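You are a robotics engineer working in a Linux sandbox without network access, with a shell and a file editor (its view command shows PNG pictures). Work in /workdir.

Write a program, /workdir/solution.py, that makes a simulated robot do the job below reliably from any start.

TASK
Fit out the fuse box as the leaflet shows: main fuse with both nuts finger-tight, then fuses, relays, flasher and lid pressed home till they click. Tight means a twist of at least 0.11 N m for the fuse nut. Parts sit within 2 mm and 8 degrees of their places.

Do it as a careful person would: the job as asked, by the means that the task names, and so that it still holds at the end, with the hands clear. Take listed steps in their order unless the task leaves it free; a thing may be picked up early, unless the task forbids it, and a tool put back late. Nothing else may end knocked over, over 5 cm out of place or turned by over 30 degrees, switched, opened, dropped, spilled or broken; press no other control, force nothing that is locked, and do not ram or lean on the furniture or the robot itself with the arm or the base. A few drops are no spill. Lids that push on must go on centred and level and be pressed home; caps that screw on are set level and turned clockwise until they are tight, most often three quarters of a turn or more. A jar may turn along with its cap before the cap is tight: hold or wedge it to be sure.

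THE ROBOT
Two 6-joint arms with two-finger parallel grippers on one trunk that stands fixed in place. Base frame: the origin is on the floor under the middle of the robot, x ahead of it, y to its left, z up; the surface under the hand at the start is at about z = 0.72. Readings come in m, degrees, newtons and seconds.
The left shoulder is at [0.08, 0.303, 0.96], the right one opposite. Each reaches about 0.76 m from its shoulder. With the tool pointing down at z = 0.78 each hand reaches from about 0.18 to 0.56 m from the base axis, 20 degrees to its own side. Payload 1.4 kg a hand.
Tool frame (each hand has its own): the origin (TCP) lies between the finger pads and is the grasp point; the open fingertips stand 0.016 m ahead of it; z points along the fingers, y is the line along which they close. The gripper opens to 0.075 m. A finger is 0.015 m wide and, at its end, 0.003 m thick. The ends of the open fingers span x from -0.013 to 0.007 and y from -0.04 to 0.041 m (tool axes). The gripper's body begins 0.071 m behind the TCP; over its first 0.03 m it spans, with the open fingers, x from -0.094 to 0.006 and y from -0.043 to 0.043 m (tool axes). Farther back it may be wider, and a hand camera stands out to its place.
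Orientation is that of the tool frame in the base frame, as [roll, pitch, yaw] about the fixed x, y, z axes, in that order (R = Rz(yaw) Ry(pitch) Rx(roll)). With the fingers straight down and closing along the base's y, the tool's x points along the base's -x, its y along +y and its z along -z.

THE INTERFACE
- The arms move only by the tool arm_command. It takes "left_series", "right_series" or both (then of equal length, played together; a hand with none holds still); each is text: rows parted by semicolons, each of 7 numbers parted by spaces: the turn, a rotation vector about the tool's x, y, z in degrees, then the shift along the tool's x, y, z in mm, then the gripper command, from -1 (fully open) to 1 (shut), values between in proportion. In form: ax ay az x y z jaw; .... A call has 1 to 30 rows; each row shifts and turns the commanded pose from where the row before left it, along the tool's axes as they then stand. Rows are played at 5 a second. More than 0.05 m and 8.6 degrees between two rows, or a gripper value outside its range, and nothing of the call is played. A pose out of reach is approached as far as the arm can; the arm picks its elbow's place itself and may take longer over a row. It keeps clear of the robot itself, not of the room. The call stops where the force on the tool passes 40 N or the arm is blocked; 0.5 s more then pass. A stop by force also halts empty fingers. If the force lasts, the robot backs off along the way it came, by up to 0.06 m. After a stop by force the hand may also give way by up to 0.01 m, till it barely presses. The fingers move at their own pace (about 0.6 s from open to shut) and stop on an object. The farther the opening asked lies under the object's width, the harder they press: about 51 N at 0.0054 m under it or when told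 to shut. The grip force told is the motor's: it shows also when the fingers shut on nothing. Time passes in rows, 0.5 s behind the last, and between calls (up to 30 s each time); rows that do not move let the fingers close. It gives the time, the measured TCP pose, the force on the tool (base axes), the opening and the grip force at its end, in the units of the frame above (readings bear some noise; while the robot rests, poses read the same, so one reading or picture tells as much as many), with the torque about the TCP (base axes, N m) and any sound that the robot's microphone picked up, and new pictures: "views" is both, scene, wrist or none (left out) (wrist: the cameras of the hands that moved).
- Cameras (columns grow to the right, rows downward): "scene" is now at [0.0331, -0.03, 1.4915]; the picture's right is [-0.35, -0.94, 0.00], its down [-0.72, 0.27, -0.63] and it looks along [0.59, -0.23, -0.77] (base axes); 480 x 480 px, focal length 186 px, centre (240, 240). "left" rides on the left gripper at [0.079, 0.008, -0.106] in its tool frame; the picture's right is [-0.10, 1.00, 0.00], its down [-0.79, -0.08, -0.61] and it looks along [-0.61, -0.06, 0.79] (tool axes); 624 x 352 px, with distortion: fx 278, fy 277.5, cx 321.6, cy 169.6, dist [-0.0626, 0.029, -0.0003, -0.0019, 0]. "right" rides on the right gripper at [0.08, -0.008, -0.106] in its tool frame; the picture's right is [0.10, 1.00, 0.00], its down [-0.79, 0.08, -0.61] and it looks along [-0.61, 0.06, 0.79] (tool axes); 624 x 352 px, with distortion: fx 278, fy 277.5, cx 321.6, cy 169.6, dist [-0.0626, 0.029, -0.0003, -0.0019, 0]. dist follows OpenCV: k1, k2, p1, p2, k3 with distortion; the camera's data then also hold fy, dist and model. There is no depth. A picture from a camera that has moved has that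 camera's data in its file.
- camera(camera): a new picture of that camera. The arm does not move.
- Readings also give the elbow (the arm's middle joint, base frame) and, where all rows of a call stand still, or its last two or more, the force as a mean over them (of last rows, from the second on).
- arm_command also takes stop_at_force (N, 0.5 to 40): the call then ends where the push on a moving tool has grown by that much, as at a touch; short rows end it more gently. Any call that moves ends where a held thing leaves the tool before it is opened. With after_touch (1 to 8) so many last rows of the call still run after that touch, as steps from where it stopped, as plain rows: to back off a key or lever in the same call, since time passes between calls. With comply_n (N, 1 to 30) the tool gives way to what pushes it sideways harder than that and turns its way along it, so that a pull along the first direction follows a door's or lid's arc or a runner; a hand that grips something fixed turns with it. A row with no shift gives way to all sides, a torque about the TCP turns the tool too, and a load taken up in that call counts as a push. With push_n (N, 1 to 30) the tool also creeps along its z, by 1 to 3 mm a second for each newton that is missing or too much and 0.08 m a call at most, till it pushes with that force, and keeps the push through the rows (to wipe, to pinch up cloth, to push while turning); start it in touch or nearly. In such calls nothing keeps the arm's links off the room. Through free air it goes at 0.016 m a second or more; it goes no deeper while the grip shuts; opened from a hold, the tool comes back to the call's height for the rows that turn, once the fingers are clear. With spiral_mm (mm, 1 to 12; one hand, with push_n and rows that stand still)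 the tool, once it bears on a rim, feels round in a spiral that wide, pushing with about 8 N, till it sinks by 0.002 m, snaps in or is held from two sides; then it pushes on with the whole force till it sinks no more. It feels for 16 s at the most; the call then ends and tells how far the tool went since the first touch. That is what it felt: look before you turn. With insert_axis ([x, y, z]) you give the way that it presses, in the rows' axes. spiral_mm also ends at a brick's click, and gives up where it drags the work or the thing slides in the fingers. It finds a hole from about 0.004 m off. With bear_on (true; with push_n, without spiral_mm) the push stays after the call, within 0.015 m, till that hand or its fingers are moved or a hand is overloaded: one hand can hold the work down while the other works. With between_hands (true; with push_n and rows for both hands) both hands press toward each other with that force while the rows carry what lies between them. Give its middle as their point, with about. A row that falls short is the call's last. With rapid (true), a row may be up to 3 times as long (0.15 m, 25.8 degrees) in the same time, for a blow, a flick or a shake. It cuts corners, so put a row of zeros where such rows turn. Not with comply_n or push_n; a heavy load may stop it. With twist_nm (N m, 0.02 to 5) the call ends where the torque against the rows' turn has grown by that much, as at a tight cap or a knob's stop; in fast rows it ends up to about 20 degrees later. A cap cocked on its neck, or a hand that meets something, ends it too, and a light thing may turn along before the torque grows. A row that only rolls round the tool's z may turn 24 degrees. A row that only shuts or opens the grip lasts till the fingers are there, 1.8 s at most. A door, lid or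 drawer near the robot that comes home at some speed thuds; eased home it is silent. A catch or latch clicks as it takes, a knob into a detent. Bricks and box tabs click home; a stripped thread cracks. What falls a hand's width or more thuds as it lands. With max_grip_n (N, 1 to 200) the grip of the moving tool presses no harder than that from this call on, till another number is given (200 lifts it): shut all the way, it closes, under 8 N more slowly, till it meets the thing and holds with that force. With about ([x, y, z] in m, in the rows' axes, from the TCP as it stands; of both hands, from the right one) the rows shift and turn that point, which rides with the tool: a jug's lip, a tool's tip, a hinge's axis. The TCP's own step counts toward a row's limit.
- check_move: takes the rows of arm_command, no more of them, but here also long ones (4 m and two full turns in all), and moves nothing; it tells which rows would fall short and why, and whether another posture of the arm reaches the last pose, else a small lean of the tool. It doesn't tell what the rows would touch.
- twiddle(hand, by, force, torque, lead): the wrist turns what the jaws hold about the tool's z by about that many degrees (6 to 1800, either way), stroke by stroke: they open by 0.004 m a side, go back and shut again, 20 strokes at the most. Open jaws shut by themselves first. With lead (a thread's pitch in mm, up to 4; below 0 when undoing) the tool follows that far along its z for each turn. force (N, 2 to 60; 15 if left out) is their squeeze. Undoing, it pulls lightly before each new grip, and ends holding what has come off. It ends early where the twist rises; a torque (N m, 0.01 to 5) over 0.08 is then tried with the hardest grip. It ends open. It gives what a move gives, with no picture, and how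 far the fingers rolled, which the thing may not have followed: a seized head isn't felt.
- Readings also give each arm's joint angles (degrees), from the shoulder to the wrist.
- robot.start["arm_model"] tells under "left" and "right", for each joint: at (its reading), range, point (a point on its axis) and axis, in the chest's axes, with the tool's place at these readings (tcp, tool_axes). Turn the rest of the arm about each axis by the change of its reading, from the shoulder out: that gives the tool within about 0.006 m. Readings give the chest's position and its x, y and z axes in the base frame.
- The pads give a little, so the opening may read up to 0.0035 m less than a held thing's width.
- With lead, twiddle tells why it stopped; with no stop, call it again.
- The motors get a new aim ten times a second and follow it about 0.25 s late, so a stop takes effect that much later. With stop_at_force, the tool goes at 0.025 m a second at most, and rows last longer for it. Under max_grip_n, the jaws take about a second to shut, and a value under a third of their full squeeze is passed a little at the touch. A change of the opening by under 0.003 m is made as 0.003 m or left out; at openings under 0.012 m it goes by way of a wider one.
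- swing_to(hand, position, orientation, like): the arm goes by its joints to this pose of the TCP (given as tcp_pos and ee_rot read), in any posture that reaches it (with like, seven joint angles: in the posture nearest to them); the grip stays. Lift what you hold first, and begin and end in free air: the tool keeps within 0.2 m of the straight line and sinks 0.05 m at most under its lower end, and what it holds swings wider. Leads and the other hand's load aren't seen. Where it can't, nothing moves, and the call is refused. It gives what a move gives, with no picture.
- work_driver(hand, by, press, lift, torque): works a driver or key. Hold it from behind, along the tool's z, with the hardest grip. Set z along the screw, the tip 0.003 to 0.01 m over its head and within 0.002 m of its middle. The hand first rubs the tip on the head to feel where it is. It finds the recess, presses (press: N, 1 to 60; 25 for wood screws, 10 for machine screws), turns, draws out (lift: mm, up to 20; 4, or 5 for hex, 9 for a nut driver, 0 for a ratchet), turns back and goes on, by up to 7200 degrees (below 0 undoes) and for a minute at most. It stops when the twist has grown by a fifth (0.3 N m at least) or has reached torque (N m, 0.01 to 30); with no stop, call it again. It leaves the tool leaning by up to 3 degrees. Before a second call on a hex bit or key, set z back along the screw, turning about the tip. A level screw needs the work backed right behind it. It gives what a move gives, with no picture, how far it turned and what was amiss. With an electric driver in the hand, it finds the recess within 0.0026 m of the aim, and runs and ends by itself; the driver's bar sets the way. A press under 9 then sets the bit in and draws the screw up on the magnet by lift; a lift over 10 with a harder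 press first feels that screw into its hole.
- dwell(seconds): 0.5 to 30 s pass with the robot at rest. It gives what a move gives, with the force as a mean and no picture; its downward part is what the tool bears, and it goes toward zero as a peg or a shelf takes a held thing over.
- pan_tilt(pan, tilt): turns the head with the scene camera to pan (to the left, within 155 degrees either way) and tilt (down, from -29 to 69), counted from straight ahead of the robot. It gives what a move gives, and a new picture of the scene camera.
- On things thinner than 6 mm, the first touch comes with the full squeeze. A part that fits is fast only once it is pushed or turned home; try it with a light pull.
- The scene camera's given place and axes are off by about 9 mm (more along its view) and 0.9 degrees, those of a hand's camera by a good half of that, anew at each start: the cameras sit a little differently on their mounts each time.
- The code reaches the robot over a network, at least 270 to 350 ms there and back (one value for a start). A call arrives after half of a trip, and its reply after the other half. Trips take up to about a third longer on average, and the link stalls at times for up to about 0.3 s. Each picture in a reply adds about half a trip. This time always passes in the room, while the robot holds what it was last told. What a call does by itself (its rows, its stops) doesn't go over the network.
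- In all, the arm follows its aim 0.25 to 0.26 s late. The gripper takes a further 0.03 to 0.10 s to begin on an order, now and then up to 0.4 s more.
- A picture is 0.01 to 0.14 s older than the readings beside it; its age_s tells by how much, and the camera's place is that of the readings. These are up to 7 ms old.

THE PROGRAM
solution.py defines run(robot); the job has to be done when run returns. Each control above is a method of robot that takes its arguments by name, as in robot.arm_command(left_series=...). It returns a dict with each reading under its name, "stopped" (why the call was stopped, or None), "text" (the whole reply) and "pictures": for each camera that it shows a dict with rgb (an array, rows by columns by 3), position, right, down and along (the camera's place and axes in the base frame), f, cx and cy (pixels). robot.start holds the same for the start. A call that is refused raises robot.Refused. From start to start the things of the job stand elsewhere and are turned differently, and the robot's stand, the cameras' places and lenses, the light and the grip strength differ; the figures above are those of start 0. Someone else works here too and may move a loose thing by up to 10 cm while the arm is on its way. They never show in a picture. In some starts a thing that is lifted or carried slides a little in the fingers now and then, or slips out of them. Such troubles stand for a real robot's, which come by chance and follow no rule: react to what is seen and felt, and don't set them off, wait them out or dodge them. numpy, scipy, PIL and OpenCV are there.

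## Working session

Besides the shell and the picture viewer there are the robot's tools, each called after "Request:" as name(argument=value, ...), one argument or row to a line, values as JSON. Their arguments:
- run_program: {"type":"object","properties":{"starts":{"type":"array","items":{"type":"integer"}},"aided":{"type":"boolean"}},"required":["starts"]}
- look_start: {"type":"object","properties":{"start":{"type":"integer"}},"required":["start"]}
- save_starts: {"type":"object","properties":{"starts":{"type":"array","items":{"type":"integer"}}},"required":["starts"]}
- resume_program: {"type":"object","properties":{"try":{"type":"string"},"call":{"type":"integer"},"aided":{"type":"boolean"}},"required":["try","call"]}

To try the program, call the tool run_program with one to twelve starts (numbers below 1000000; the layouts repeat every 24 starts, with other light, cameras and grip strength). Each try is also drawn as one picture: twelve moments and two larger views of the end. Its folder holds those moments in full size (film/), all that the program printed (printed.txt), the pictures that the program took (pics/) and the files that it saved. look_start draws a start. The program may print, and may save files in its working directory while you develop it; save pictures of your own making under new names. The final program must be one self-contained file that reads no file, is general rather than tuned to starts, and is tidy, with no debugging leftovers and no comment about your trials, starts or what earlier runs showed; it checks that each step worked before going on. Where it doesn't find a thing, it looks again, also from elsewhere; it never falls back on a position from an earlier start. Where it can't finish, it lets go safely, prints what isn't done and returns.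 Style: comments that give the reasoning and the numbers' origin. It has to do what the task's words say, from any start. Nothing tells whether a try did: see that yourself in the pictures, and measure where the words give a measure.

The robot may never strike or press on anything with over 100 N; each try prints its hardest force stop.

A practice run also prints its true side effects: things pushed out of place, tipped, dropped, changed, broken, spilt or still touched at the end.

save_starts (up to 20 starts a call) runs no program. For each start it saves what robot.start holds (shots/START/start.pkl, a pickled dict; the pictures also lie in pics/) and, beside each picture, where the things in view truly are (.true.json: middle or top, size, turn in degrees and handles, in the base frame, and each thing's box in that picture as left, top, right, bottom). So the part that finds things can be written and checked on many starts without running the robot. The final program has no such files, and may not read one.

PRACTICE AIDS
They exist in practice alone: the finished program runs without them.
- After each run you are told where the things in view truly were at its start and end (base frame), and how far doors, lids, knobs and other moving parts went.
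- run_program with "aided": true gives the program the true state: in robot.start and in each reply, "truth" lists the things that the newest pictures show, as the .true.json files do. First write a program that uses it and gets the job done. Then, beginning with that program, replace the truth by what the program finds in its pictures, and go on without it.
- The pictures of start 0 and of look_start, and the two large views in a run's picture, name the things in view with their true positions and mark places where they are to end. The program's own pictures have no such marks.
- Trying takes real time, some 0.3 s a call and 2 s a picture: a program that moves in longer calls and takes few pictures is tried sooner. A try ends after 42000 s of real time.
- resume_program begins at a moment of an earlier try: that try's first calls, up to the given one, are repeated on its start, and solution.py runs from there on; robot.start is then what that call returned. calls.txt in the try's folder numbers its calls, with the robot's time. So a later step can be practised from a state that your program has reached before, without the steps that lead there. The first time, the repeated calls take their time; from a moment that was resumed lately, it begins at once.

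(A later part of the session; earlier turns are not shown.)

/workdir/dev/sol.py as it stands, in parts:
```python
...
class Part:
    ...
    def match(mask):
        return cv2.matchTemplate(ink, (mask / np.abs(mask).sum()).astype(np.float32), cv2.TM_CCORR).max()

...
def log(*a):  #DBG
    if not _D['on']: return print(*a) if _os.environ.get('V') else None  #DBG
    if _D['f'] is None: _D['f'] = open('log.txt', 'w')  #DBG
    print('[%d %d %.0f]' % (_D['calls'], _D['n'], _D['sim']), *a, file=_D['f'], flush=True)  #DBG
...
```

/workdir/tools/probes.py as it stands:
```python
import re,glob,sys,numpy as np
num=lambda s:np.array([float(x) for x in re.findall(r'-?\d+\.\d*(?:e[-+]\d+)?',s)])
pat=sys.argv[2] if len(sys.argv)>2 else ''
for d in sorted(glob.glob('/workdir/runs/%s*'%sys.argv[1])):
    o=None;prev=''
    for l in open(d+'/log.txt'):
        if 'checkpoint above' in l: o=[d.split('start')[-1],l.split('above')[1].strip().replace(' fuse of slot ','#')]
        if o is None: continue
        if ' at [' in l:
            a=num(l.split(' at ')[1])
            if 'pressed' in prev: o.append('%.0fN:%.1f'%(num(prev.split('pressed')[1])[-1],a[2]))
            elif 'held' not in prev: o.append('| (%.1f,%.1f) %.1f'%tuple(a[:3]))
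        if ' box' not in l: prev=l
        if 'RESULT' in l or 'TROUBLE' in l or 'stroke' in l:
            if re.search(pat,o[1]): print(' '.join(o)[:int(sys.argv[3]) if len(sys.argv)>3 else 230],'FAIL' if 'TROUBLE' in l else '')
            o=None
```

```bash
cd /workdir; tools/l 050_start68 1644 2176 'cand|faces|box|checkpoint|settled|pressed 5|pressed 12' 110 | head -90
```

```text
[1644 479 3420] RESULT pump relay
[1644 479 3420] PICK flasher right [0.23 -0.97 0 ] [0 0 -1] 40 0 0.0210 0.0530
[1648 480 3427] locate flasher 0.00 shown 0.32 True [3.04 2.34 0.67] [-0.15 0.04 -0.19]
[1651 481 3431] locate flasher 0.00 shown 0.29 True [2.78 1.94 0.63] [-0.2 0.06 -1.61]
[1657 481 3441] shut right 0.0363 0.0370
[1658 481 3443] LAY flasher [0.32 0 0.73] [0.71 -0.7 0 ]
[1683 486 3506] FOUND flasher 0.86 [0.32 -0.01 0.73] [0 1 -0]
[1683 486 3506] PICK flasher left [0 1 -0] [-1 0 0] 0 0 0.0210 0.0440
[1688 487 3521] locate flasher 0.69 shown 1.00 True [-0.02 -0.84 0.03] [-0.39 0.63 0.92]
[1688 487 3521] print flasher 4.5 0.5328497
[1692 488 3527] locate flasher 0.72 shown 1.00 True [-0.38 -0.75 0.05] [-0.37 0.58 -2.3 ]
[1696 488 3534] shut left 0.0265 0.0279
[1697 488 3537] MEET [0.36 0.11 0.81] [0.02 -0.81 -0.59] [0.25 0.59 -0.77] [0 1 0] 10
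[1704 490 3557] held left 2.93 [0.4 0.34 0.17]
[1704 490 3557] print flasher 0.0 0.5846032
[1710 491 3568] held right 3.17 [-0.76 0.3 -0.44]
[1710 491 3568] print flasher 0.0 0.6191794
[1721 491 3585] shut right 0.0255 0.0280
[1730 493 3605] held right 2.19 [0.44 0.01 0.09]
[1730 493 3605] print flasher 0.0 0.7200204
[1737 497 3616] at [-0.45 -3.31 10.4 ] [-0.21 0.42 -0.15] [1.24 0.99 1.26] 
[1737 497 3616] gauge 0.6 [0.18 -0.04 18.86]
[1757 514 3650] at [1.32 -0.58 15.2 ] [-0.47 -0.35 -0.22] [-0.41 -0.03 1.26] 
[1760 515 3655] at [1.48 -1.24 14.9 ] [-0.49 -0.38 -0.3 ] [0.74 0.21 4.71] 
[1763 516 3660] at [1.1 -0.62 15.03] [-0.35 -0.6 -0.21] [2.94 1.03 3.99] 
[1763 516 3660] gauge -4.0 [-2.01 0.3 23.36]
[1782 532 3689] at [-0.18 1.06 11.27] [-0.23 -0.1 0.03] [-0.22 0.15 1.83] 
[1785 533 3694] at [-0.61 1.47 10.98] [-0.24 -0.09 0.06] [1.53 0.65 4.98] 
[1788 534 3699] at [-0.57 1.8 11.04] [-0.21 -0.22 0.14] [3.17 1.08 3.61] 
[1788 534 3699] gauge -0.0 [-2.03 0.31 23.4 ]
[1794 537 3709] at [0.82 1.78 7.66] [-0.23 0.03 0.68] [0.56 0.47 0.78] 
[1797 538 3714] at [0.71 1.77 7.36] [-0.23 0.03 0.68] [1.71 0.8 4.28] 
[1800 539 3719] at [0.99 0.89 7.04] [-0.27 0.04 0.62] [-0.05 0.49 5.34] 
[1801 539 3722] pressed 20.0 [0.28 -0.15 24.89]
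[1803 540 3724] at [0.39 1.78 7.15] [-0.28 0.06 0.68] [1.61 0.21 5.28] 
[1804 540 3727] pressed 27.0 [-0.35 -1.28 29.67]
[1806 541 3730] at [0.31 2.44 6.73] [-0.29 0.07 0.77] [-0.59 0.07 6.25] 
[1807 541 3732] pressed 32.0 [-0.86 -0.52 32.7 ]
[1809 542 3735] at [1.18 1.17 0.74] [-0.32 0.04 0.59] [0.35 0.58 7.04] 
[1809 542 3735] TROUBLE the flasher did not click 
[1813 542 3741] LAY flasher [0.32 0 0.74] [0 -0 1]
[1834 545 3790] print flasher -57.0 0.4216321
[1841 547 3807] print flasher 51.0 0.61321425
[1841 547 3807] FOUND flasher 0.74 [0.32 -0.01 0.74] [0 0 1]
[1841 547 3807] PICK flasher right [0 0 1] [0 -1 0] 10 0 0.0110 0.0440
[1845 548 3815] locate flasher 0.86 shown 1.00 True [0.21 2.52 0.13] [-0.18 0.5 -7.43]
[1845 548 3815] print flasher 7.499999999999999 0.6396222
[1850 549 3823] locate flasher 0.89 shown 1.00 True [0.2 -0.36 -0.04] [-0.1 0.23 -7.63]
[1856 549 3832] shut right 0.0255 0.0280
[1863 551 3848] held right 2.36 [-0.11 -0.33 0.17]
[1863 551 3848] print flasher 7.499999999999999 0.7617779
[1870 555 3860] at [-1.04 -3.33 10.1 ] [-0.15 0.57 0.3 ] [2.09 0.55 0.4 ] 
[1870 555 3860] gauge 0.9 [-0.52 -0.41 17.55]
[1892 574 3894] at [2.77 0.41 14.01] [0.82 -0.36 -0.32] [-0.17 0.21 2.66] 
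[1895 575 3899] at [3.09 0.39 13.89] [0.87 -0.47 -0.32] [0.15 0.1 4.97] 
[1898 576 3904] at [2.73 0.28 13.71] [0.82 -0.37 -0.33] [-2.17 0.11 2.97] 
[1898 576 3904] gauge -2.7 [-2.02 -0.19 20.58]
[1906 581 3917] at [-1.8 -0.82 10.86] [0.12 0.44 0.39] [2.49 0.48 1.33] 
[1909 582 3922] at [-1.84 -0.93 11.04] [0.13 0.37 0.39] [1.7 0.8 4.76] 
[1912 583 3927] at [-2.18 -0.93 10.8 ] [0.12 0.38 0.41] [-3.17 -1.14 -0.13] 
[1912 583 3927] gauge 0.2 [-1.91 -0.21 20.36]
[1925 593 3946] at [-0.67 -0.4 11.26] [0.16 0.03 -0.09] [2.57 0.71 2.11] 
[1928 594 3951] at [-0.2 -0.96 11.08] [0.2 -0.06 -0.12] [0.57 1.04 4.45] 
[1931 595 3956] at [0.27 -1.78 11.19] [0.32 -0.29 -0.17] [2.72 1.28 4.11] 
[1931 595 3956] gauge -0.2 [-2.01 -0.19 20.57]
[1943 604 3974] at [-0.12 -0.13 10.44] [-0.06 0.46 -0.22] [2.96 0.79 1.14] 
[1946 605 3979] at [-0.35 -0.17 10.28] [-0.06 0.48 -0.21] [2.79 0.91 3.79] 
[1949 606 3984] at [0.17 -0.64 10.06] [-0.06 0.46 -0.25] [0.09 0.09 3.9 ] 
[1949 606 3984] gauge 0.9 [-1.5 -0.27 19.53]
[1955 608 3993] held right 2.45 [-0.55 0.32 -0.32]
[1955 608 3993] print flasher 1.5 0.7427475
[1964 614 4006] at [0.63 0.67 11.38] [0.18 0.22 0.03] [1.17 0.35 2.16] 
[1967 615 4012] at [0.5 0.73 11.52] [0.16 0.17 0.04] [3.46 1.06 3.87] 
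[1970 616 4017] at [0.46 1.03 11.2 ] [0.25 -0.02 0.06] [0.38 -0.35 4.34] 
[1970 616 4017] gauge -0.2 [-2.16 0.07 19.44]
[1980 623 4032] at [1.01 -0.35 11.65] [0.17 0.16 -0.07] [4.61 1.2 2.24] 
[1983 624 4037] at [0.99 -0.46 11.2 ] [0.19 0.09 -0.08] [-0.66 -0.05 5.16] 
[1986 625 4042] at [1.17 -1.37 11.2 ] [0.28 0.1 -0.18] [2.27 0.43 4.76] 
[1986 625 4042] gauge -0.2 [-2.27 0.08 19.66]
[2001 637 4064] at [-1.02 2.18 11.73] [-0.36 0.09 0.22] [0.61 0.18 2.44] 
[2004 638 4069] at [-0.77 1.66 11.69] [-0.35 0.09 0.18] [-0.51 -0.01 4.67] 
[2007 639 4074] at [-1 2.17 11.62] [-0.36 0.1 0.22] [-0.24 -0.19 5.24] 
[2007 639 4074] gauge -0.6 [-2.62 0.14 20.35]
[2015 644 4086] at [-1.82 0.66 10.97] [-0.3 0.2 0.12] [1.51 0.39 1.1 ] 
[2018 645 4092] at [-1.61 0.31 10.87] [-0.31 0.19 0.11] [-0.33 0.73 4.83] 
[2021 646 4096] at [-1.62 0.01 10.91] [-0.3 0.18 0.04] [1.61 1.28 4.48] 
[2021 646 4096] gauge 0.1 [-2.56 0.13 20.24]
[2027 648 4106] held right 2.71 [-0.22 -0 -0.05]
[2027 648 4106] print flasher 0.0 0.7644981
[2039 657 4124] at [-0.86 0.84 11.02] [-0.36 0.41 -0.04] [-0.94 0.15 0.25] 
```

```bash
cd /workdir; tools/l 050_start68 2040 2176 'cand|faces|checkpoint|settled|pressed 5|pressed 12|box' 110 | head -60; tools/l 050_start68 1730 1810 'cand|faces|checkpoint|settled|pressed|at |gauge' 110 | awk 'NR%6==1' | head; python3 tools/probes.py 050; tools/sv 6 050_start68:497:497 050_start68:514:514 050_start68:537:537 050_start68:541:542 050_start68:555:555 050_start68:574:574 050_start68:689:720
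```

```text
[2042 658 4130] at [-0.72 0.44 10.63] [-0.36 0.39 -0.06] [-0.31 0.06 4.72] 
[2045 659 4134] at [-0.66 0.18 10.62] [-0.36 0.4 -0.08] [0.05 0.33 5.55] 
[2045 659 4134] gauge 0.4 [-2.57 0.09 19.77]
[2054 665 4148] at [0.38 -0.99 10.93] [0.03 0.25 -0.07] [-2.45 -0.28 0.53] 
[2057 666 4153] at [0.02 -0.45 11.01] [0.04 0.22 0.02] [0.74 0.31 4.12] 
[2060 667 4158] at [0.43 -1.59 10.79] [0.05 0.21 -0.1 ] [1.44 0.02 4.93] 
[2060 667 4158] gauge 0.2 [-2.46 0.07 19.54]
[2072 676 4176] at [2.54 -0.23 11.37] [-0.01 0.23 -0.07] [-0.59 0.09 2.18] 
[2075 677 4181] at [2.24 0.57 11.37] [-0.01 0.23 0.03] [0.65 0.69 3.46] 
[2078 678 4186] at [2.29 0.55 11.1 ] [-0 0.21 0.03] [0.27 0.08 5.89] 
[2078 678 4186] gauge -0.1 [-2.51 0.08 19.65]
[2087 684 4200] at [0.32 2.1 11.23] [-0.08 0.23 -0.1 ] [0.38 0.23 2.67] 
[2090 685 4205] at [0.41 1.32 11.02] [-0.09 0.27 -0.2 ] [0.94 0.64 4.72] 
[2093 686 4210] at [0.54 1.38 11.16] [-0.04 0.26 -0.2 ] [-0.12 0.23 5.1 ] 
[2093 686 4210] gauge -0.2 [-2.6 0.1 19.83]
[2099 688 4219] held right 2.81 [-0.33 0.32 -0.27]
[2099 688 4219] print flasher 0.0 0.75340104
[2099 688 4219] TROUBLE the flasher did not go in 
[2103 688 4225] LAY flasher [0.32 0 0.74] [0 -0 1]
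[2120 691 4262] print flasher 18.0 0.59831643
[2126 693 4272] print flasher 59.99999999999999 0.602703
[2126 693 4272] FOUND flasher 0.73 [0.32 -0 0.74] [-0 -0 1]
[2126 693 4272] PICK flasher right [0 0 1] [0 -1 0] 10 0 0.0110 0.0440
[2132 694 4290] locate flasher 0.84 shown 1.00 True [-0.01 -0.33 -0.01] [0.02 0.24 3.42]
[2132 694 4290] print flasher -3.0 0.59112954
[2136 695 4297] locate flasher 0.86 shown 1.00 True [-0.23 0.05 0.02] [0.09 0.21 6.11]
[2140 695 4304] shut right 0.0255 0.0280
[2147 697 4322] held right 2.36 [0 0 0]
[2147 697 4322] print flasher -7.499999999999999 0.7104166
[2153 700 4332] at [0.41 -4.21 10.27] [-0.28 0.33 -0.21] [-0.24 0.19 0.27] 
[2153 700 4332] gauge 0.7 [-0.49 -0.06 17.89]
[2162 706 4346] at [0.03 1.05 7.3 ] [-0.07 0.42 -0.08] [0.77 -0.22 -0.33] 
[2165 707 4351] at [-0.17 0.36 0.74] [-0.09 0.54 -0.17] [-0.36 0.21 3.86] 
[2168 708 4356] at [-0.01 0.22 0.66] [-0.08 0.5 -0.18] [0.58 0.46 5.23] 
[2169 708 4359] pressed 20.0 [-0.01 0.13 16.72]
[2171 709 4361] at [-0.01 0.22 0.66] [-0.08 0.5 -0.18] [0.81 0.11 4.85] 
[2172 709 4364] pressed 27.0 [-0.78 0.2 23.92]
[2174 710 4366] at [0.3 1.25 -1.78] [-0.11 0.5 -0.11] [3.33 1.13 4.12] heard: snap
[2176 711 4370] RESULT flasher
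[2176 711 4370] PICK 10 A#1 right [0 1 -0] [-1 0 0] 0 0 0.0051 0.0351
[1730 493 3605] held right 2.19 [0.44 0.01 0.09]
[1740 498 3620] box
[1746 504 3630] box [3 5] [1.43 4.97 -4.29 -0.06 -0.02 0.62]
[1752 510 3641] box
[1763 516 3660] box
[1771 522 3671] box
[1777 528 3681] box
[1788 534 3699] box
[1803 540 3724] box
53 main fuse | (-0.2,-0.1) 11.6 1N:1.9 4N:-0.5 
53 left nut | (-0.2,0.1) 12.5 4N:7.4 
53 right nut | (0.6,0.1) 6.6 1N:6.6 
53 30 A cartridge | (-0.4,-4.2) 12.8 | (-0.4,0.4) 9.8 6N:6.4 13N:0.4 
53 40 A cartridge | (-0.6,-3.2) 12.5 | (-0.2,0.4) 9.6 7N:6.4 14N:0.5 
53 horn relay | (0.3,-3.5) 11.1 | (-0.1,-1.0) 10.2 6N:6.7 14N:4.4 4N:-0.1 
53 fan relay | (-1.3,-3.1) 10.9 | (-0.8,-1.3) 10.9 7N:10.7 16N:10.3 | (0.0,0.5) 10.7 7N:7.4 14N:5.2 20N:0.4 
53 pump relay | (0.1,-4.3) 11.6 | (-0.9,0.0) 10.1 6N:6.4 12N:4.3 19N:-0.6 
53 flasher | (0.3,-3.5) 10.5 | (1.5,1.4) 12.0 5N:7.1 14N:0.2 18N:-0.4 23N:-0.9 
53 10 A#1 | (0.2,-4.6) 7.3 | (-0.8,-0.4) 5.7 7N:4.5 13N:-0.3 
53 15 A#2 | (-0.5,-3.8) 6.8 | (0.7,1.5) 6.8 6N:5.3 13N:0.4 
53 20 A#3 | (-1.0,-3.4) 5.8 | (-0.3,0.3) 6.3 9N:4.9 16N:4.4 23N:-0.0 
53 10 A#4 | (0.2,-4.7) 6.7 | (0.4,-0.0) 6.2 7N:4.6 15N:2.6 22N:-0.4 
53 30 A#5 | (0.0,-3.9) 6.4 | (0.2,0.0) 6.6 7N:5.7 14N:4.1 23N:-0.0 
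53 15 A#6 | (-0.1,-4.5) 6.1 | (0.3,0.1) 6.1 7N:4.5 17N:-0.3 
53 5 A#7 | (-0.1,-3.8) 6.8 | (0.7,0.1) 6.7 7N:5.3 13N:3.3 21N:0.0 
53 20 A#8 | (-0.3,-3.1) 6.7 | (0.3,0.1) 6.1 6N:5.2 14N:4.0 22N:-0.7 
53 lid | (-0.3,2.5) 7.1 | (-6.7,4.8) 2.7 | (-3.9,3.2) 3.7 | (2.3,-0.9) -0.6 | (2.2,-0.8) -0.6 5N:-0.6 8N:-0.9 18N:-1.2 24N:-2.1 
55 main fuse | (-0.2,0.8) 6.9 4N:-0.9 
55 left nut | (-1.1,-0.1) 12.0 3N:6.7 
55 right nut | (-0.7,-0.3) 13.3 4N:7.2 
55 30 A cartridge | (-0.7,-4.1) 12.0 | (-0.5,0.2) 9.8 6N:7.7 14N:4.6 22N:0.0 
55 40 A cartridge | (-0.2,-3.0) 12.9 | (-0.4,-0.3) 9.5 7N:6.2 16N:0.3 
55 horn relay | (0.2,-2.9) 11.1 | (-0.0,0.8) 10.6 12N:10.2 16N:10.2 | (0.4,-0.6) 11.2 7N:6.2 16N:5.0 23N:0.8 
55 fan relay | (-0.3,-4.7) 11.4 | (0.8,-0.1) 8.9 8N:6.7 16N:4.8 24N:0.1 
55 pump relay | (0.5,-3.6) 10.5 | (0.3,-0.4) 8.5 8N:6.1 16N:4.2 24N:-0.5 
55 flasher | (-0.1,-4.1) 10.5 | (-1.7,-0.7) 3.2 8N:0.0 11N:0.4 17N:0.8 25N:-0.8 
55 10 A#1 | (0.5,-3.9) 6.1 | (0.0,0.4) 7.1 8N:4.4 13N:0.1 
55 15 A#2 | (0.9,-3.3) 7.4 | (0.4,-0.3) 6.7 12N:4.2 17N:2.5 24N:-0.4 
55 20 A#3 | (0.5,-3.1) 7.2 | (-0.8,-0.6) 6.9 9N:5.2 16N:4.6 24N:-0.2 
55 10 A#4 | (1.1,-3.3) 7.2 | (-0.1,0.3) 6.8 7N:5.4 14N:4.4 22N:-0.7 
55 30 A#5 | (0.7,-3.9) 7.5 | (-0.1,-0.3) 6.1 7N:5.1 14N:2.8 21N:-0.3 
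55 15 A#6 | (0.3,-3.9) 7.4 | (0.2,-0.5) 6.8 6N:5.4 15N:4.2 21N:-0.3 
55 5 A#7 | (1.1,-3.9) 7.0 | (0.0,-0.3) 7.0 7N:5.2 14N:3.6 23N:-0.2 
55 20 A#8 | (1.5,-3.1) 8.4 | (-0.4,-0.3) 7.2 7N:5.5 14N:4.2 23N:-0.4 
55 lid | (-0.0,2.5) 6.6 | (-5.7,4.9) 6.7 | (0.6,-3.0) 6.3 | (0.1,-2.9) 1.5 | (-0.6,-0.1) 1.9 8N:0.8 13N:0.7 19N:-0.5 
57 main fuse | (0.2,0.5) 13.4 1N:4.2 4N:0.7 
57 left nut | (-0.2,0.4) 12.6 2N:6.5 
57 right nut | (-0.4,0.7) 12.3 4N:5.9 
57 40 A cartridge | (-0.6,-3.6) 14.2 | (-0.4,-0.9) 11.5 5N:8.4 15N:4.4 22N:0.6 
57 horn relay | (-1.1,-3.4) 9.9 | (-0.5,0.1) 9.4 5N:7.6 13N:5.4 20N:0.1 
57 fan relay | (0.5,-4.3) 11.5 | (0.2,0.0) 9.2 8N:6.1 18N:3.7 22N:0.0 
57 pump relay | (-0.0,-4.1) 11.8 | (0.8,-0.1) 8.8 7N:6.9 14N:4.9 21N:-0.3 
57 flasher | (0.8,-4.0) 13.0 | (-0.2,0.9) 10.6 12N:10.4 16N:10.4 | (0.4,-1.0) 11.1 9N:10.8 14N:10.4 | (0.9,0.9) 11.1 4N:1.9 16N:1.9 22N:0.2 
57 10 A#1 | (-0.1,-4.2) 6.2 | (-0.5,0.2) 6.4 7N:5.2 14N:4.6 21N:-0.2 
57 15 A#2 | (0.8,-3.4) 6.5 | (0.5,0.1) 6.7 6N:5.5 13N:3.8 21N:-0.2 
57 20 A#3 | (0.7,-3.9) 6.9 | (-0.6,0.1) 6.0 6N:4.9 14N:4.2 21N:-0.2 
57 10 A#4 | (-0.3,-3.3) 6.2 | (-0.7,0.1) 6.5 7N:5.2 13N:-0.2 
57 30 A#5 | (0.5,-3.7) 7.4 | (1.0,0.3) 7.2 6N:5.7 14N:4.6 21N:0.1 
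57 15 A#6 | (-1.2,-3.2) 5.5 | (-0.5,0.3) 5.4 7N:4.6 16N:4.0 22N:-0.3 
57 5 A#7 | (-1.3,-2.6) 5.1 | (0.6,0.3) 6.6 6N:5.6 14N:4.0 23N:-0.3 
57 20 A#8 | (2.3,-4.0) 8.8 | (0.3,-0.1) 6.8 8N:5.8 15N:3.8 22N:-0.0 
57 30 A cartridge | (-0.5,-3.8) 12.6 | (0.9,0.3) 10.0 6N:6.5 14N:4.0 22N:-0.3 
57 lid | (-1.2,4.2) 5.8 | (-2.1,2.6) 6.5 | (1.3,-4.1) 7.2 | (1.4,-4.3) -1.2 | (1.2,-1.7) -0.6 3N:-0.6 9N:-0.7 19N:-0.8 23N:-2.3 
59 main fuse | (-0.2,0.2) 14.5 1N:4.0 4N:-0.4 
59 left nut | (-0.3,-0.1) 11.1 2N:7.5 
59 right nut | (0.1,-0.2) 13.9 9N:13.8 6N:13.9 | (1.8,-0.1) 15.1 9N:14.2 8N:14.2 | (-1.5,1.7) 7.7 3N:7.7 
59 30 A cartridge | (-1.0,-3.1) 12.8 | (0.1,-0.4) 13.2 5N:8.0 14N:4.8 23N:-0.3 
59 40 A cartridge | (0.7,-4.6) 13.5 | (-0.7,0.0) 10.7 4N:6.5 12N:0.4 19N:-1.2 
59 horn relay | (-0.7,-2.6) 10.4 | (-1.1,0.0) 9.1 6N:6.0 14N:4.0 20N:0.1 
59 fan relay | (0.1,-4.7) 11.1 | (0.3,0.3) 8.8 6N:7.3 13N:5.0 21N:-0.1 
59 pump relay | (-0.2,-2.9) 11.1 | (-0.1,0.1) 9.1 6N:7.5 16N:4.3 21N:0.3 
59 flasher | (-0.3,-2.8) 10.6 | (-0.7,0.8) 6.7 5N:1.0 13N:0.5 18N:-0.7 
59 10 A#1 | (-0.9,-4.2) 6.4 | (-0.0,0.4) 6.5 6N:5.5 16N:2.8 23N:-0.4 
59 15 A#2 | (0.1,-4.4) 8.0 | (0.5,0.0) 6.5 7N:5.2 14N:4.4 4N:-0.0 
59 20 A#3 | (-0.6,-3.9) 5.4 | (-0.1,0.8) 6.2 7N:5.1 15N:3.1 22N:-0.3 
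59 10 A#4 | (0.4,-3.5) 6.0 | (0.1,0.0) 6.3 8N:4.2 14N:0.0 
59 30 A#5 | (-2.0,-3.4) 6.2 | (0.1,0.0) 5.9 7N:5.1 13N:0.2 
59 5 A#7 | (0.6,-2.5) 8.4 | (-0.2,-0.7) 6.7 9N:4.5 16N:4.3 23N:-0.5 
59 20 A#8 | (-1.2,-2.9) 5.7 | (-0.3,0.1) 7.4 6N:5.7 13N:4.1 22N:0.1 
61 main fuse | (-1.1,0.5) 6.8 3N:-0.8 
61 left nut | (0.0,0.2) 9.8 3N:7.2 
61 right nut | (-1.3,-0.5) 11.3 4N:8.4 
61 30 A cartridge | (-0.6,-4.3) 11.2 | (0.1,0.2) 9.9 7N:6.2 14N:0.7 
61 40 A cartridge | (-2.6,-5.3) 11.0 | (-0.1,0.3) 10.1 6N:8.0 16N:4.6 23N:-0.1 
61 horn relay | (-0.6,-2.9) 10.4 | (-0.5,0.1) 10.1 5N:6.7 14N:4.4 22N:-0.3 
61 fan relay | (1.2,-2.2) 12.6 | (-0.2,1.5) 9.6 8N:6.8 17N:4.5 23N:0.5 
61 pump relay | (0.3,-4.2) 10.8 | (-0.3,-0.3) 9.5 5N:6.6 12N:4.1 20N:-0.5 
61 flasher | (0.2,-4.5) 12.2 | (-0.4,0.4) 10.8 13N:10.6 14N:10.3 | (1.1,0.0) 11.3 8N:10.9 16N:10.9 | (-0.3,-1.6) 10.6 11N:9.9 15N:10.1 | (2.4,-0.7) 12.5 11N:12.0 17N:12.1 | (-0.5,0.0) 11.4 8N:11.1 17N:11.0 | (1.0,1.6) 10.9 6N:10.7 
61 10 A#1 | (-0.1,-3.2) 6.3 | (-0.1,-0.3) 7.2 10N:4.9 14N:3.7 21N:-0.5 
61 15 A#2 | (-0.4,-4.5) 6.3 | (-0.1,-0.3) 6.3 11N:4.7 17N:4.0 22N:-0.6 
61 20 A#3 | (0.7,-3.3) 6.6 | (0.2,-0.3) 6.1 7N:4.8 13N:-0.2 
61 10 A#4 | (0.0,-3.0) 6.2 | (0.1,-0.3) 6.0 8N:4.9 15N:3.7 21N:-0.3 
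61 30 A#5 | (-0.9,-3.4) 5.7 | (0.7,-0.3) 6.2 7N:4.8 12N:0.1 
61 15 A#6 | (-0.7,-3.6) 5.6 | (0.2,-0.3) 6.8 6N:5.5 14N:4.0 22N:-0.3 
61 5 A#7 | (-0.8,-4.1) 5.6 | (-0.6,-0.2) 6.3 6N:4.9 13N:-0.0 
61 20 A#8 | (-0.3,-3.7) 6.1 | (0.5,-0.4) 7.6 8N:5.3 17N:3.6 21N:-0.1 
61 lid | (0.5,4.2) 10.5 | (-4.2,4.3) 9.3 | (2.5,-4.8) 6.9 | (3.5,-5.8) -0.3 | (2.4,-3.2) 0.7 4N:0.9 11N:0.8 16N:0.4 23N:-0.8 
63 main fuse | (-0.3,0.1) 5.1 6N:-0.5 
63 left nut | (-0.5,-0.3) 12.9 3N:7.1 
63 right nut | (-0.2,-0.5) 11.1 5N:8.4 
63 40 A cartridge | (0.6,-3.3) 12.8 | (-0.2,-0.6) 9.4 8N:6.2 15N:4.1 24N:0.3 
63 horn relay | (-0.7,-4.5) 11.1 | (0.3,-0.1) 8.7 7N:6.7 14N:4.6 22N:-0.5 
63 fan relay | (-0.7,-4.7) 10.7 | (-0.4,-0.5) 9.0 8N:6.2 15N:4.8 22N:-0.5 
63 pump relay | (0.3,-3.6) 11.6 | (-0.3,-0.3) 9.4 6N:7.2 14N:4.7 22N:0.0 
63 flasher | (-0.6,-2.5) 11.7 | (-0.6,-0.1) 9.3 4N:1.1 13N:1.0 17N:-0.6 
63 10 A#1 | (0.1,-3.8) 7.7 | (0.7,0.2) 6.5 7N:5.0 14N:4.3 23N:-0.1 
63 15 A#2 | (0.6,-4.5) 7.6 | (0.5,0.2) 7.0 6N:5.6 15N:4.6 22N:-0.2 
63 20 A#3 | (0.4,-3.2) 7.7 | (-0.8,-0.9) 6.7 8N:5.6 15N:5.0 23N:-0.1 
63 10 A#4 | (0.6,-2.9) 7.4 | (-0.1,-0.9) 6.9 6N:5.4 14N:3.7 22N:-0.0 
63 30 A#5 | (0.5,-4.0) 7.8 | (0.5,-0.8) 7.0 7N:5.3 14N:2.8 22N:0.1 
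63 15 A#6 | (0.1,-2.5) 7.5 | (-0.7,-0.8) 5.8 8N:5.2 16N:4.3 22N:0.3 
63 5 A#7 | (-0.1,-3.8) 7.7 | (-0.1,-0.7) 7.1 6N:5.4 15N:3.0 22N:0.2 
63 20 A#8 | (0.7,-2.7) 7.4 | (-0.3,-0.4) 7.3 7N:5.3 12N:0.2 
64 main fuse | (-0.6,-0.4) 13.8 1N:5.4 2N:0.0 
64 left nut | (0.3,0.1) 10.3 4N:7.5 
64 right nut | (-0.3,0.1) 13.5 3N:7.7 
64 30 A cartridge | (-0.3,-3.8) 12.2 | (-0.0,-0.0) 9.3 7N:7.6 15N:4.7 21N:0.3 
64 40 A cartridge | (-1.0,-3.7) 11.4 | (0.4,-0.2) 9.8 6N:6.5 13N:4.5 22N:0.2 
64 horn relay | (-0.5,-2.7) 10.6 | (-0.0,0.2) 8.2 6N:7.0 17N:3.6 21N:-0.6 
64 fan relay | (1.1,-3.6) 11.0 | (-1.3,-1.1) 10.2 7N:7.2 14N:4.7 21N:-0.3 
64 pump relay | (0.3,-4.1) 9.5 | (-0.1,0.8) 9.3 6N:6.0 14N:3.8 20N:-1.1 
64 flasher | (-1.3,-3.9) 10.4 | (-1.0,-0.2) 10.1 6N:1.2 12N:1.0 18N:1.1 23N:-0.2 
64 10 A#1 | (0.3,-3.2) 7.1 | (0.4,-0.2) 6.6 6N:5.5 14N:3.0 21N:-0.1 
64 15 A#2 | (-1.7,-3.7) 4.8 | (-0.3,-0.3) 7.6 6N:5.6 13N:3.8 22N:-0.1 
64 20 A#3 | (-0.1,-4.6) 6.3 | (-0.5,-0.5) 6.6 7N:5.4 13N:4.8 23N:-0.2 
64 10 A#4 | (-1.2,-4.4) 5.7 | (-0.9,-0.6) 7.0 6N:5.2 13N:4.7 19N:-0.2 
64 30 A#5 | (-1.2,-4.0) 5.6 | (-0.3,-0.5) 5.8 7N:4.2 14N:-0.1 
64 15 A#6 | (-0.1,-3.3) 6.5 | (0.7,-0.1) 7.5 6N:5.6 13N:4.5 19N:-0.0 
64 5 A#7 | (0.5,-3.8) 6.2 | (-0.7,-0.1) 5.5 8N:5.2 14N:5.2 22N:-0.5 
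64 20 A#8 | (-1.5,-4.1) 6.0 | (0.1,-0.5) 6.8 7N:5.0 13N:1.1 20N:-0.4 
64 lid | (-2.6,1.8) 5.9 | (-2.7,5.9) 6.4 | (3.7,-4.5) 8.5 | (3.8,-4.3) -2.0 | (2.8,-1.2) -0.6 3N:-0.5 9N:-0.8 17N:-1.1 21N:-2.6 
68 main fuse | (-1.1,0.6) 10.2 2N:0.5 
68 left nut | (-0.3,0.0) 13.8 6N:13.8 5N:13.8 | (1.6,0.0) 14.3 6N:14.3 8N:14.2 | (-1.5,0.4) 14.0 6N:14.0 7N:13.9 | (0.3,1.0) 14.4 7N:14.5 7N:14.5 | (-0.4,-2.2) 13.6 4N:8.0 
68 right nut | (0.1,-0.3) 13.2 3N:7.5 
68 30 A cartridge | (1.0,-3.7) 12.8 | (-0.8,0.1) 10.4 6N:7.2 14N:5.1 22N:0.4 
68 40 A cartridge | (-1.0,-3.8) 12.0 | (-0.3,0.5) 10.1 6N:7.9 14N:5.5 24N:0.5 
68 horn relay | (0.6,-3.6) 11.6 | (-0.2,-0.5) 9.1 6N:7.0 14N:5.0 22N:-0.8 
68 fan relay | (-0.5,-3.8) 13.1 | (-1.4,-0.4) 8.7 10N:14.1 16N:14.1 | (-2.2,0.3) 6.1 10N:6.0 16N:6.0 23N:5.9 30N:5.6 32N:5.6 | (0.2,0.4) 8.2 7N:6.2 15N:4.6 23N:-0.5 
68 pump relay | (-1.3,-3.3) 10.7 | (0.3,-0.4) 8.7 6N:6.8 14N:4.6 22N:-0.6 
68 flasher | (-0.5,-3.3) 10.4 | (1.3,-0.6) 15.2 10N:14.9 20N:15.0 | (-0.2,1.1) 11.3 12N:11.0 20N:11.0 | (0.8,1.8) 7.7 12N:7.4 17N:7.0 25N:7.2 30N:6.7 33N:0.7 FAIL
68 flasher | (-1.0,-3.3) 10.1 | (2.8,0.4) 14.0 13N:13.9 17N:13.7 | (-1.8,-0.8) 10.9 12N:11.0 18N:10.8 | (-0.7,-0.4) 11.3 13N:11.1 19N:11.2 | (-0.1,-0.1) 10.4 11N:10.3 16N:10.1 | (0.6,0.7) 11.4 12N:11.5 19N:11.2 | (1.0,-0.3) 11.7 1 FAIL
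68 flasher | (0.4,-4.2) 10.3 | (0.0,1.1) 7.3 5N:0.7 9N:0.7 17N:0.7 24N:-1.8 
68 10 A#1 | (0.5,-4.4) 6.8 | (0.1,-0.1) 6.0 7N:5.0 14N:1.1 17N:0.2 
68 15 A#2 | (-0.4,-4.3) 7.7 | (0.1,-0.1) 5.3 9N:4.7 16N:3.0 23N:-0.8 
68 20 A#3 | (0.2,-3.0) 7.8 | (-0.2,0.2) 6.2 7N:4.8 14N:-0.4 
68 10 A#4 | (-0.8,-4.0) 6.4 | (-0.2,-0.7) 6.3 8N:4.9 14N:2.8 23N:-0.0 
68 30 A#5 | (0.3,-3.8) 6.5 | (0.8,-0.7) 7.0 7N:5.0 14N:-0.1 
68 15 A#6 | (-0.4,-4.2) 6.4 | (-0.0,-0.7) 7.0 6N:5.1 13N:-0.1 
68 5 A#7 | (-0.6,-3.8) 7.0 | (-0.0,-0.4) 6.1 6N:5.0 14N:-0.0 
68 20 A#8 | (0.3,-4.7) 7.2 | (0.2,-0.5) 5.9 7N:4.8 13N:-0.1 
68 lid | (-0.8,3.2) 6.1 | (-6.6,1.5) 6.0 | (3.3,-3.9) 7.3 | (3.0,-4.6) -0.5 | (1.2,-2.0) 0.0 3N:0.3 9N:0.2 17N:0.1 24N:-1.3 
```

View /workdir/pics/a.png

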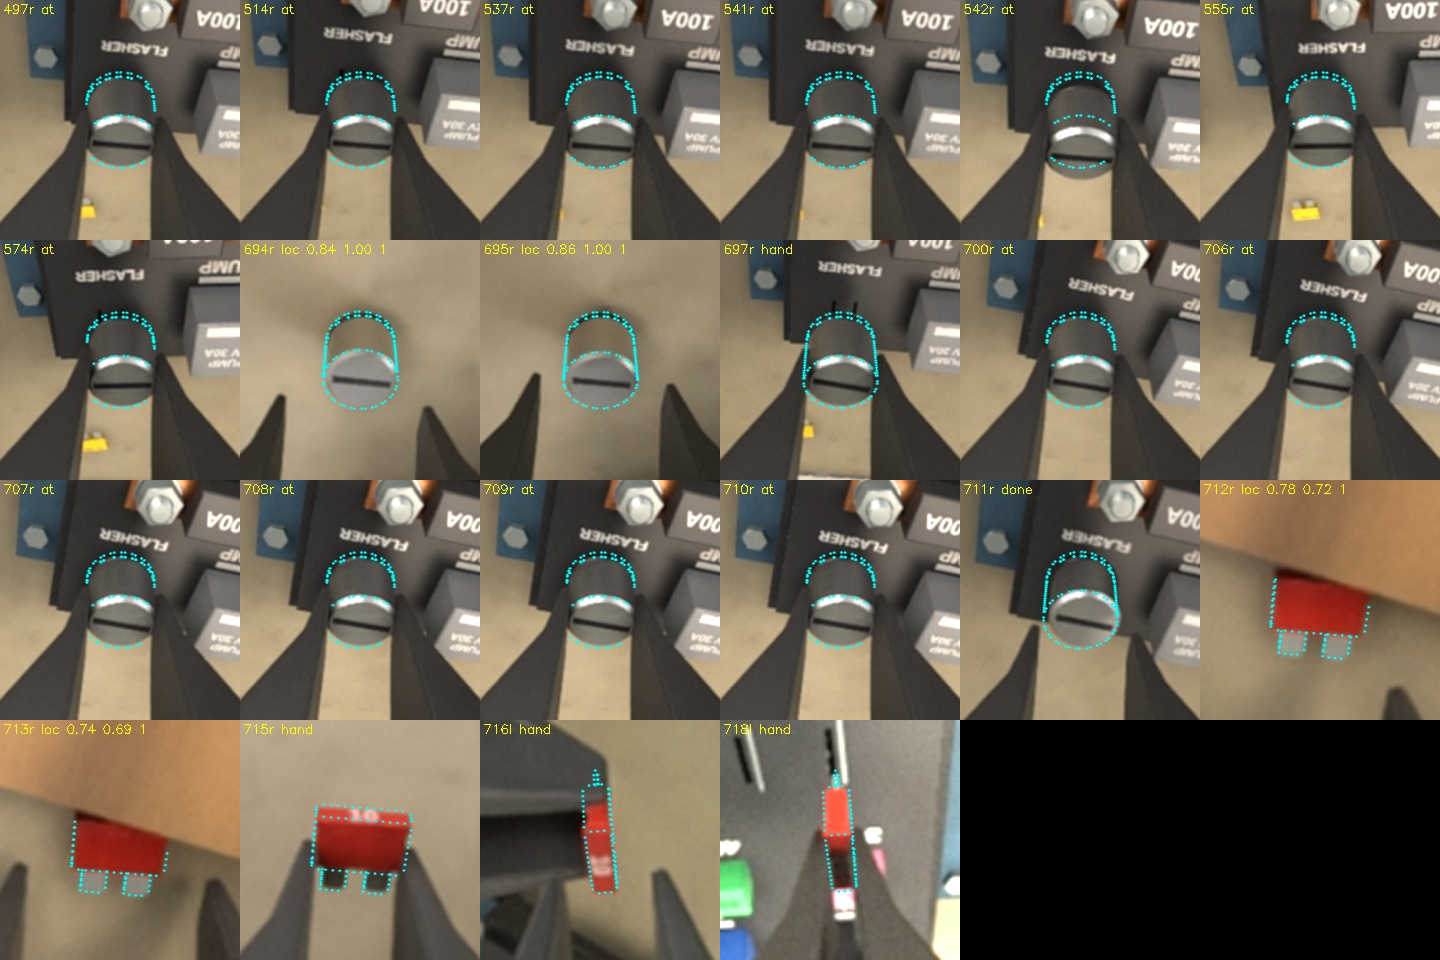

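```bash
cd /workdir; tools/l 050_start68 1730 1765 'cand|faces|checkpoint|pressed' 100; sed -n 45,149p src/s3_box.py | grep -n "" | sed -n '/def sight_box/,$p' | cut -d: -f2-
```

```text
[1730 493 3605] held right 2.19 [0.44 0.01 0.09]
[1730 493 3605] print flasher 0.0 0.7200204
[1733 494 3609] box
[1734 495 3611] box
[1735 496 3612] box
[1735 496 3612] settled 2 [0.14 -0.53 0.28] elbow 54
[1737 497 3616] box
[1737 497 3616] at [-0.45 -3.31 10.4 ] [-0.21 0.42 -0.15] [1.24 0.99 1.26] 
[1737 497 3616] gauge 0.6 [0.18 -0.04 18.86]
[1740 498 3620] box
[1741 499 3622] box
[1742 500 3623] box [3 5] [1.75 4.98 -4.24 -0.07 -0.02 0.6 ]
[1743 501 3625] box
[1744 502 3627] box [3 5] [1.88 4.87 -4.54 -0.06 -0.02 0.58]
[1745 503 3628] box
[1746 504 3630] box [3 5] [1.43 4.97 -4.29 -0.06 -0.02 0.62]
[1747 505 3632] box [3 5] [1.58 4.99 -4.52 -0.06 -0.02 0.61]
[1748 506 3634] box
[1749 507 3636] box [3 5] [1.66 4.4 -3.79 -0.06 -0.02 0.54]
[1750 508 3638] box
[1751 509 3639] box
[1752 510 3641] box
[1753 511 3643] box
[1754 512 3645] box
[1755 513 3646] box
[1755 513 3646] settled 15 [-0.34 0.1 -0.56] elbow 52
[1757 514 3650] box [3 5] [2.25 4.93 -4.37 -0.06 -0.02 0.59]
[1757 514 3650] at [1.32 -0.58 15.2 ] [-0.47 -0.35 -0.22] [-0.41 -0.03 1.26] 
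[1760 515 3655] box
[1760 515 3655] at [1.48 -1.24 14.9 ] [-0.49 -0.38 -0.3 ] [0.74 0.21 4.71] 
[1763 516 3660] box
[1763 516 3660] at [1.1 -0.62 15.03] [-0.35 -0.6 -0.21] [2.94 1.03 3.99] 
[1763 516 3660] gauge -4.0 [-2.01 0.3 23.36]
def sight_box(view, box, covers=(), loose=False):
    """The box's pose as this view has it, starting from `box`; None if too few marks fit.

    `covers` are convex bodies in the box frame that may hide marks.  With `loose` the start is
    taken to be rough in all six degrees of freedom; otherwise height and tilt are trusted more.
    """
    prior = np.array([20, 20, 20, 100, 100, 100] if loose else [4, 4, 1.0, 5, 5, 15]) * MM
    d = np.zeros(6)
    for margin in (4.0, 3.5, 3.0, 2.8, 2.8) if loose else (3.3, 2.8, 2.8):
        seen = nudge(box, d)
        free = view.free * view.outside([apply(seen, body) for body in [post.corners for post in POSTS] + list(covers)])
        marks, uv = measure_marks(view, seen, free, margin)
        if len(marks) < 2:
            return None
        fit = least_squares(lambda x: np.r_[(view.project(apply(nudge(box, x * prior), MARK_POINTS[marks])) - uv).ravel() / 0.3, x],
                            d / prior, loss="soft_l1", max_nfev=15)
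        d = fit.x * prior
    good = np.linalg.norm(fit.fun[:-6].reshape(-1, 2), axis=1) < 2.5
    view.marks = marks[good], uv[good]
    if good.sum() < max(7 if loose else 2, 0.6 * len(marks)):
        return None
    return nudge(box, d)
```

```bash
cd /workdir; cat > /tmp/c.py <<'E'
import re,glob,numpy as np,collections
np.set_printoptions(precision=1,suppress=True)
D=collections.defaultdict(list); big=collections.Counter()
for f in glob.glob('/workdir/runs/0[45][80]_*/log.txt'):
    for l in open(f):
        m=re.match(r'\[(\d+) \d+ \d+\] box \[(.*?)\] \[(.*)\]',l)
        if m:
            k=m[2].split(); d=np.array(m[3].split(),float); D[min(len(k),6)].append(d)
            if abs(d[2])>2.5 and len(k)<5: big[(f.split('/')[3][4:],' '.join(k),int(m[1])//150*150,tuple((d[:3]/3).round()*3))]+=1
for n in sorted(D):
    a=np.abs(np.array(D[n])); print(n,len(a),*[np.percentile(a[:,[0,1,2,5]],p,axis=0) for p in (50,90,98,100)])
for k,v in big.most_common(22): print(k[:3],np.array(k[3]),v)
E
python3 /tmp/c.py; sed -n '/^def measure_marks/,/^def sight_box/p' src/s3_box.py; cat /tmp/mc?.txt | sort -n
```

```text
2 390 [0.6 0.7 0.4 0.1] [1.6 3.3 3.3 0.5] [2.4 5.  5.4 1.3] [ 3.   7.1 10.9  3.3]
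3 532 [0.4 0.5 0.2 0.1] [1.  1.2 1.  0.3] [1.4 1.9 1.5 0.5] [2.2 4.1 2.4 1.5]
4 689 [0.5 0.6 0.3 0.1] [1.2 1.7 1.3 0.9] [1.8 2.7 1.7 1.3] [2.6 3.6 2.4 1.7]
5 791 [0.5 0.6 0.3 0.2] [1.2 1.5 1.2 0.7] [1.9 2.3 1.7 1.2] [2.6 7.7 2.7 1.9]
6 4458 [0.4 0.5 0.2 0.1] [1.  1.3 0.6 0.4] [1.4 1.9 1.1 0.7] [2.5 6.3 2.  1.5]
('start45', '0 2', 750) [ 0. -6.  6.] 7
('start68', '5 6', 1800) [ 0.  3. -3.] 6
('start45', '0 2', 750) [ 0. -3.  3.] 5
('start68', '5 6', 1950) [ 0.  3. -3.] 4
('start65', '13 14', 2100) [-0.  0.  3.] 4
('start61', '1 3', 1350) [-3.  3.  3.] 4
('start61', '5 6', 1650) [ 0.  3. -3.] 4
('start68', '4 5', 1350) [ 3.  3. -6.] 2
('start68', '3 5', 1650) [ 3.  6. -3.] 2
('start68', '3 5', 1650) [ 3.  6. -6.] 2
('start68', '3 5', 1650) [ 3.  3. -3.] 2
('start68', '5 6', 1950) [ 3.  3. -3.] 2
('start65', '0 1', 1050) [-3.  3.  6.] 2
('start65', '0 1', 1050) [-0.  0.  3.] 2
('start65', '13 14', 2250) [-0.  0.  3.] 2
('start61', '5 6', 1650) [ 3.  3. -3.] 2
('start68', '1 4', 1350) [ 3.  3. -3.] 1
('start68', '3 5', 1650) [ 0.  6. -3.] 1
('start68', '3 5', 1800) [ 3.  3. -3.] 1
('start68', '5 6', 1800) [ 3.  6. -3.] 1
('start68', '3 5', 1800) [ 0.  3. -3.] 1
('start65', '0 6', 1050) [-0.  3.  3.] 1
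def measure_marks(view, box, free, margin):
    """Centres of brightness of the marks that lie in plain sight: their numbers and pixels.

    Blur does not move such a centre.  A mark that is partly covered shows too little or too much
    white, compared with the others, and is left out.
    """
    found = []
    for k, (_, _, x, y, dx, dy, white) in enumerate(MARKS):
        xs, ys = (c + np.arange(-n, n + 1) * 0.4 for c, n in ((x, int((dx / 2 + margin) / 0.4)), (y, int((dy / 2 + margin) / 0.4))))
        P = grid(xs * MM, ys * MM)
        uv = view.project(apply(box, P))
        if view.sample(uv, free).min() < 1:
            continue
        grey = view.sample(uv).min(-1)
        ground = np.percentile(np.r_[grey[0], grey[-1], grey[:, 0], grey[:, -1]], 40)
        weight = np.clip(grey - ground - 0.08 * (grey.max() - ground), 0, None)
        if grey.max() > 1.25 * ground + 8:
            centre = (P * weight[..., None]).sum((0, 1)) / weight.sum()
            found.append((k, weight.sum() / white, *view.project(apply(box, centre))))
    found = np.array(found).reshape(-1, 4)
    if len(found):
        found = found[np.abs(np.log(found[:, 1] / np.median(found[:, 1]))) < 0.45]
    return found[:, 0].astype(int), found[:, 2:]


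def sight_box(view, box, covers=(), loose=False):
0 OK   L9 k8 late [ 746 -299] r687 6s drag80 !!no clear way for the right arm drag80 r40 lay0 r0
2 OK   L7 k14 early [684 -75] r663 8s drag90 | r40t25 lay0 l0
4 OK   L0 k16 late [ 707 -508] r681 4s drag75 r40 lay0 l0
6 OK   L5 k1 late [660 106] r631 10s drag30 l30t-12 lay1 r20
8 OK   L16 k14 late [ 733 -558] r722 3s drag100 r40 lay0 l0
10 OK   L7 k14 late [ 683 -106] r653 8s drag80 r30 lay0 l0
12 OK   L2 k16 early [655 -11] r662 8s drag95 | r40 lay0 l0
14 OK   L1 k13 early [ 771 -188] r721 10s drag85 drag50 | r40 lay0 r0
16 OK   L0 k12 late [ 717 -407] r666 5s drag60 r40 lay0 l0
18 OK   L6 k14 early [700 -95] r672 5s drag85 | r50 lay0 r0
20 OK   L10 k12 late [ 702 -162] r657 6s drag50 r40 lay0 r0
```

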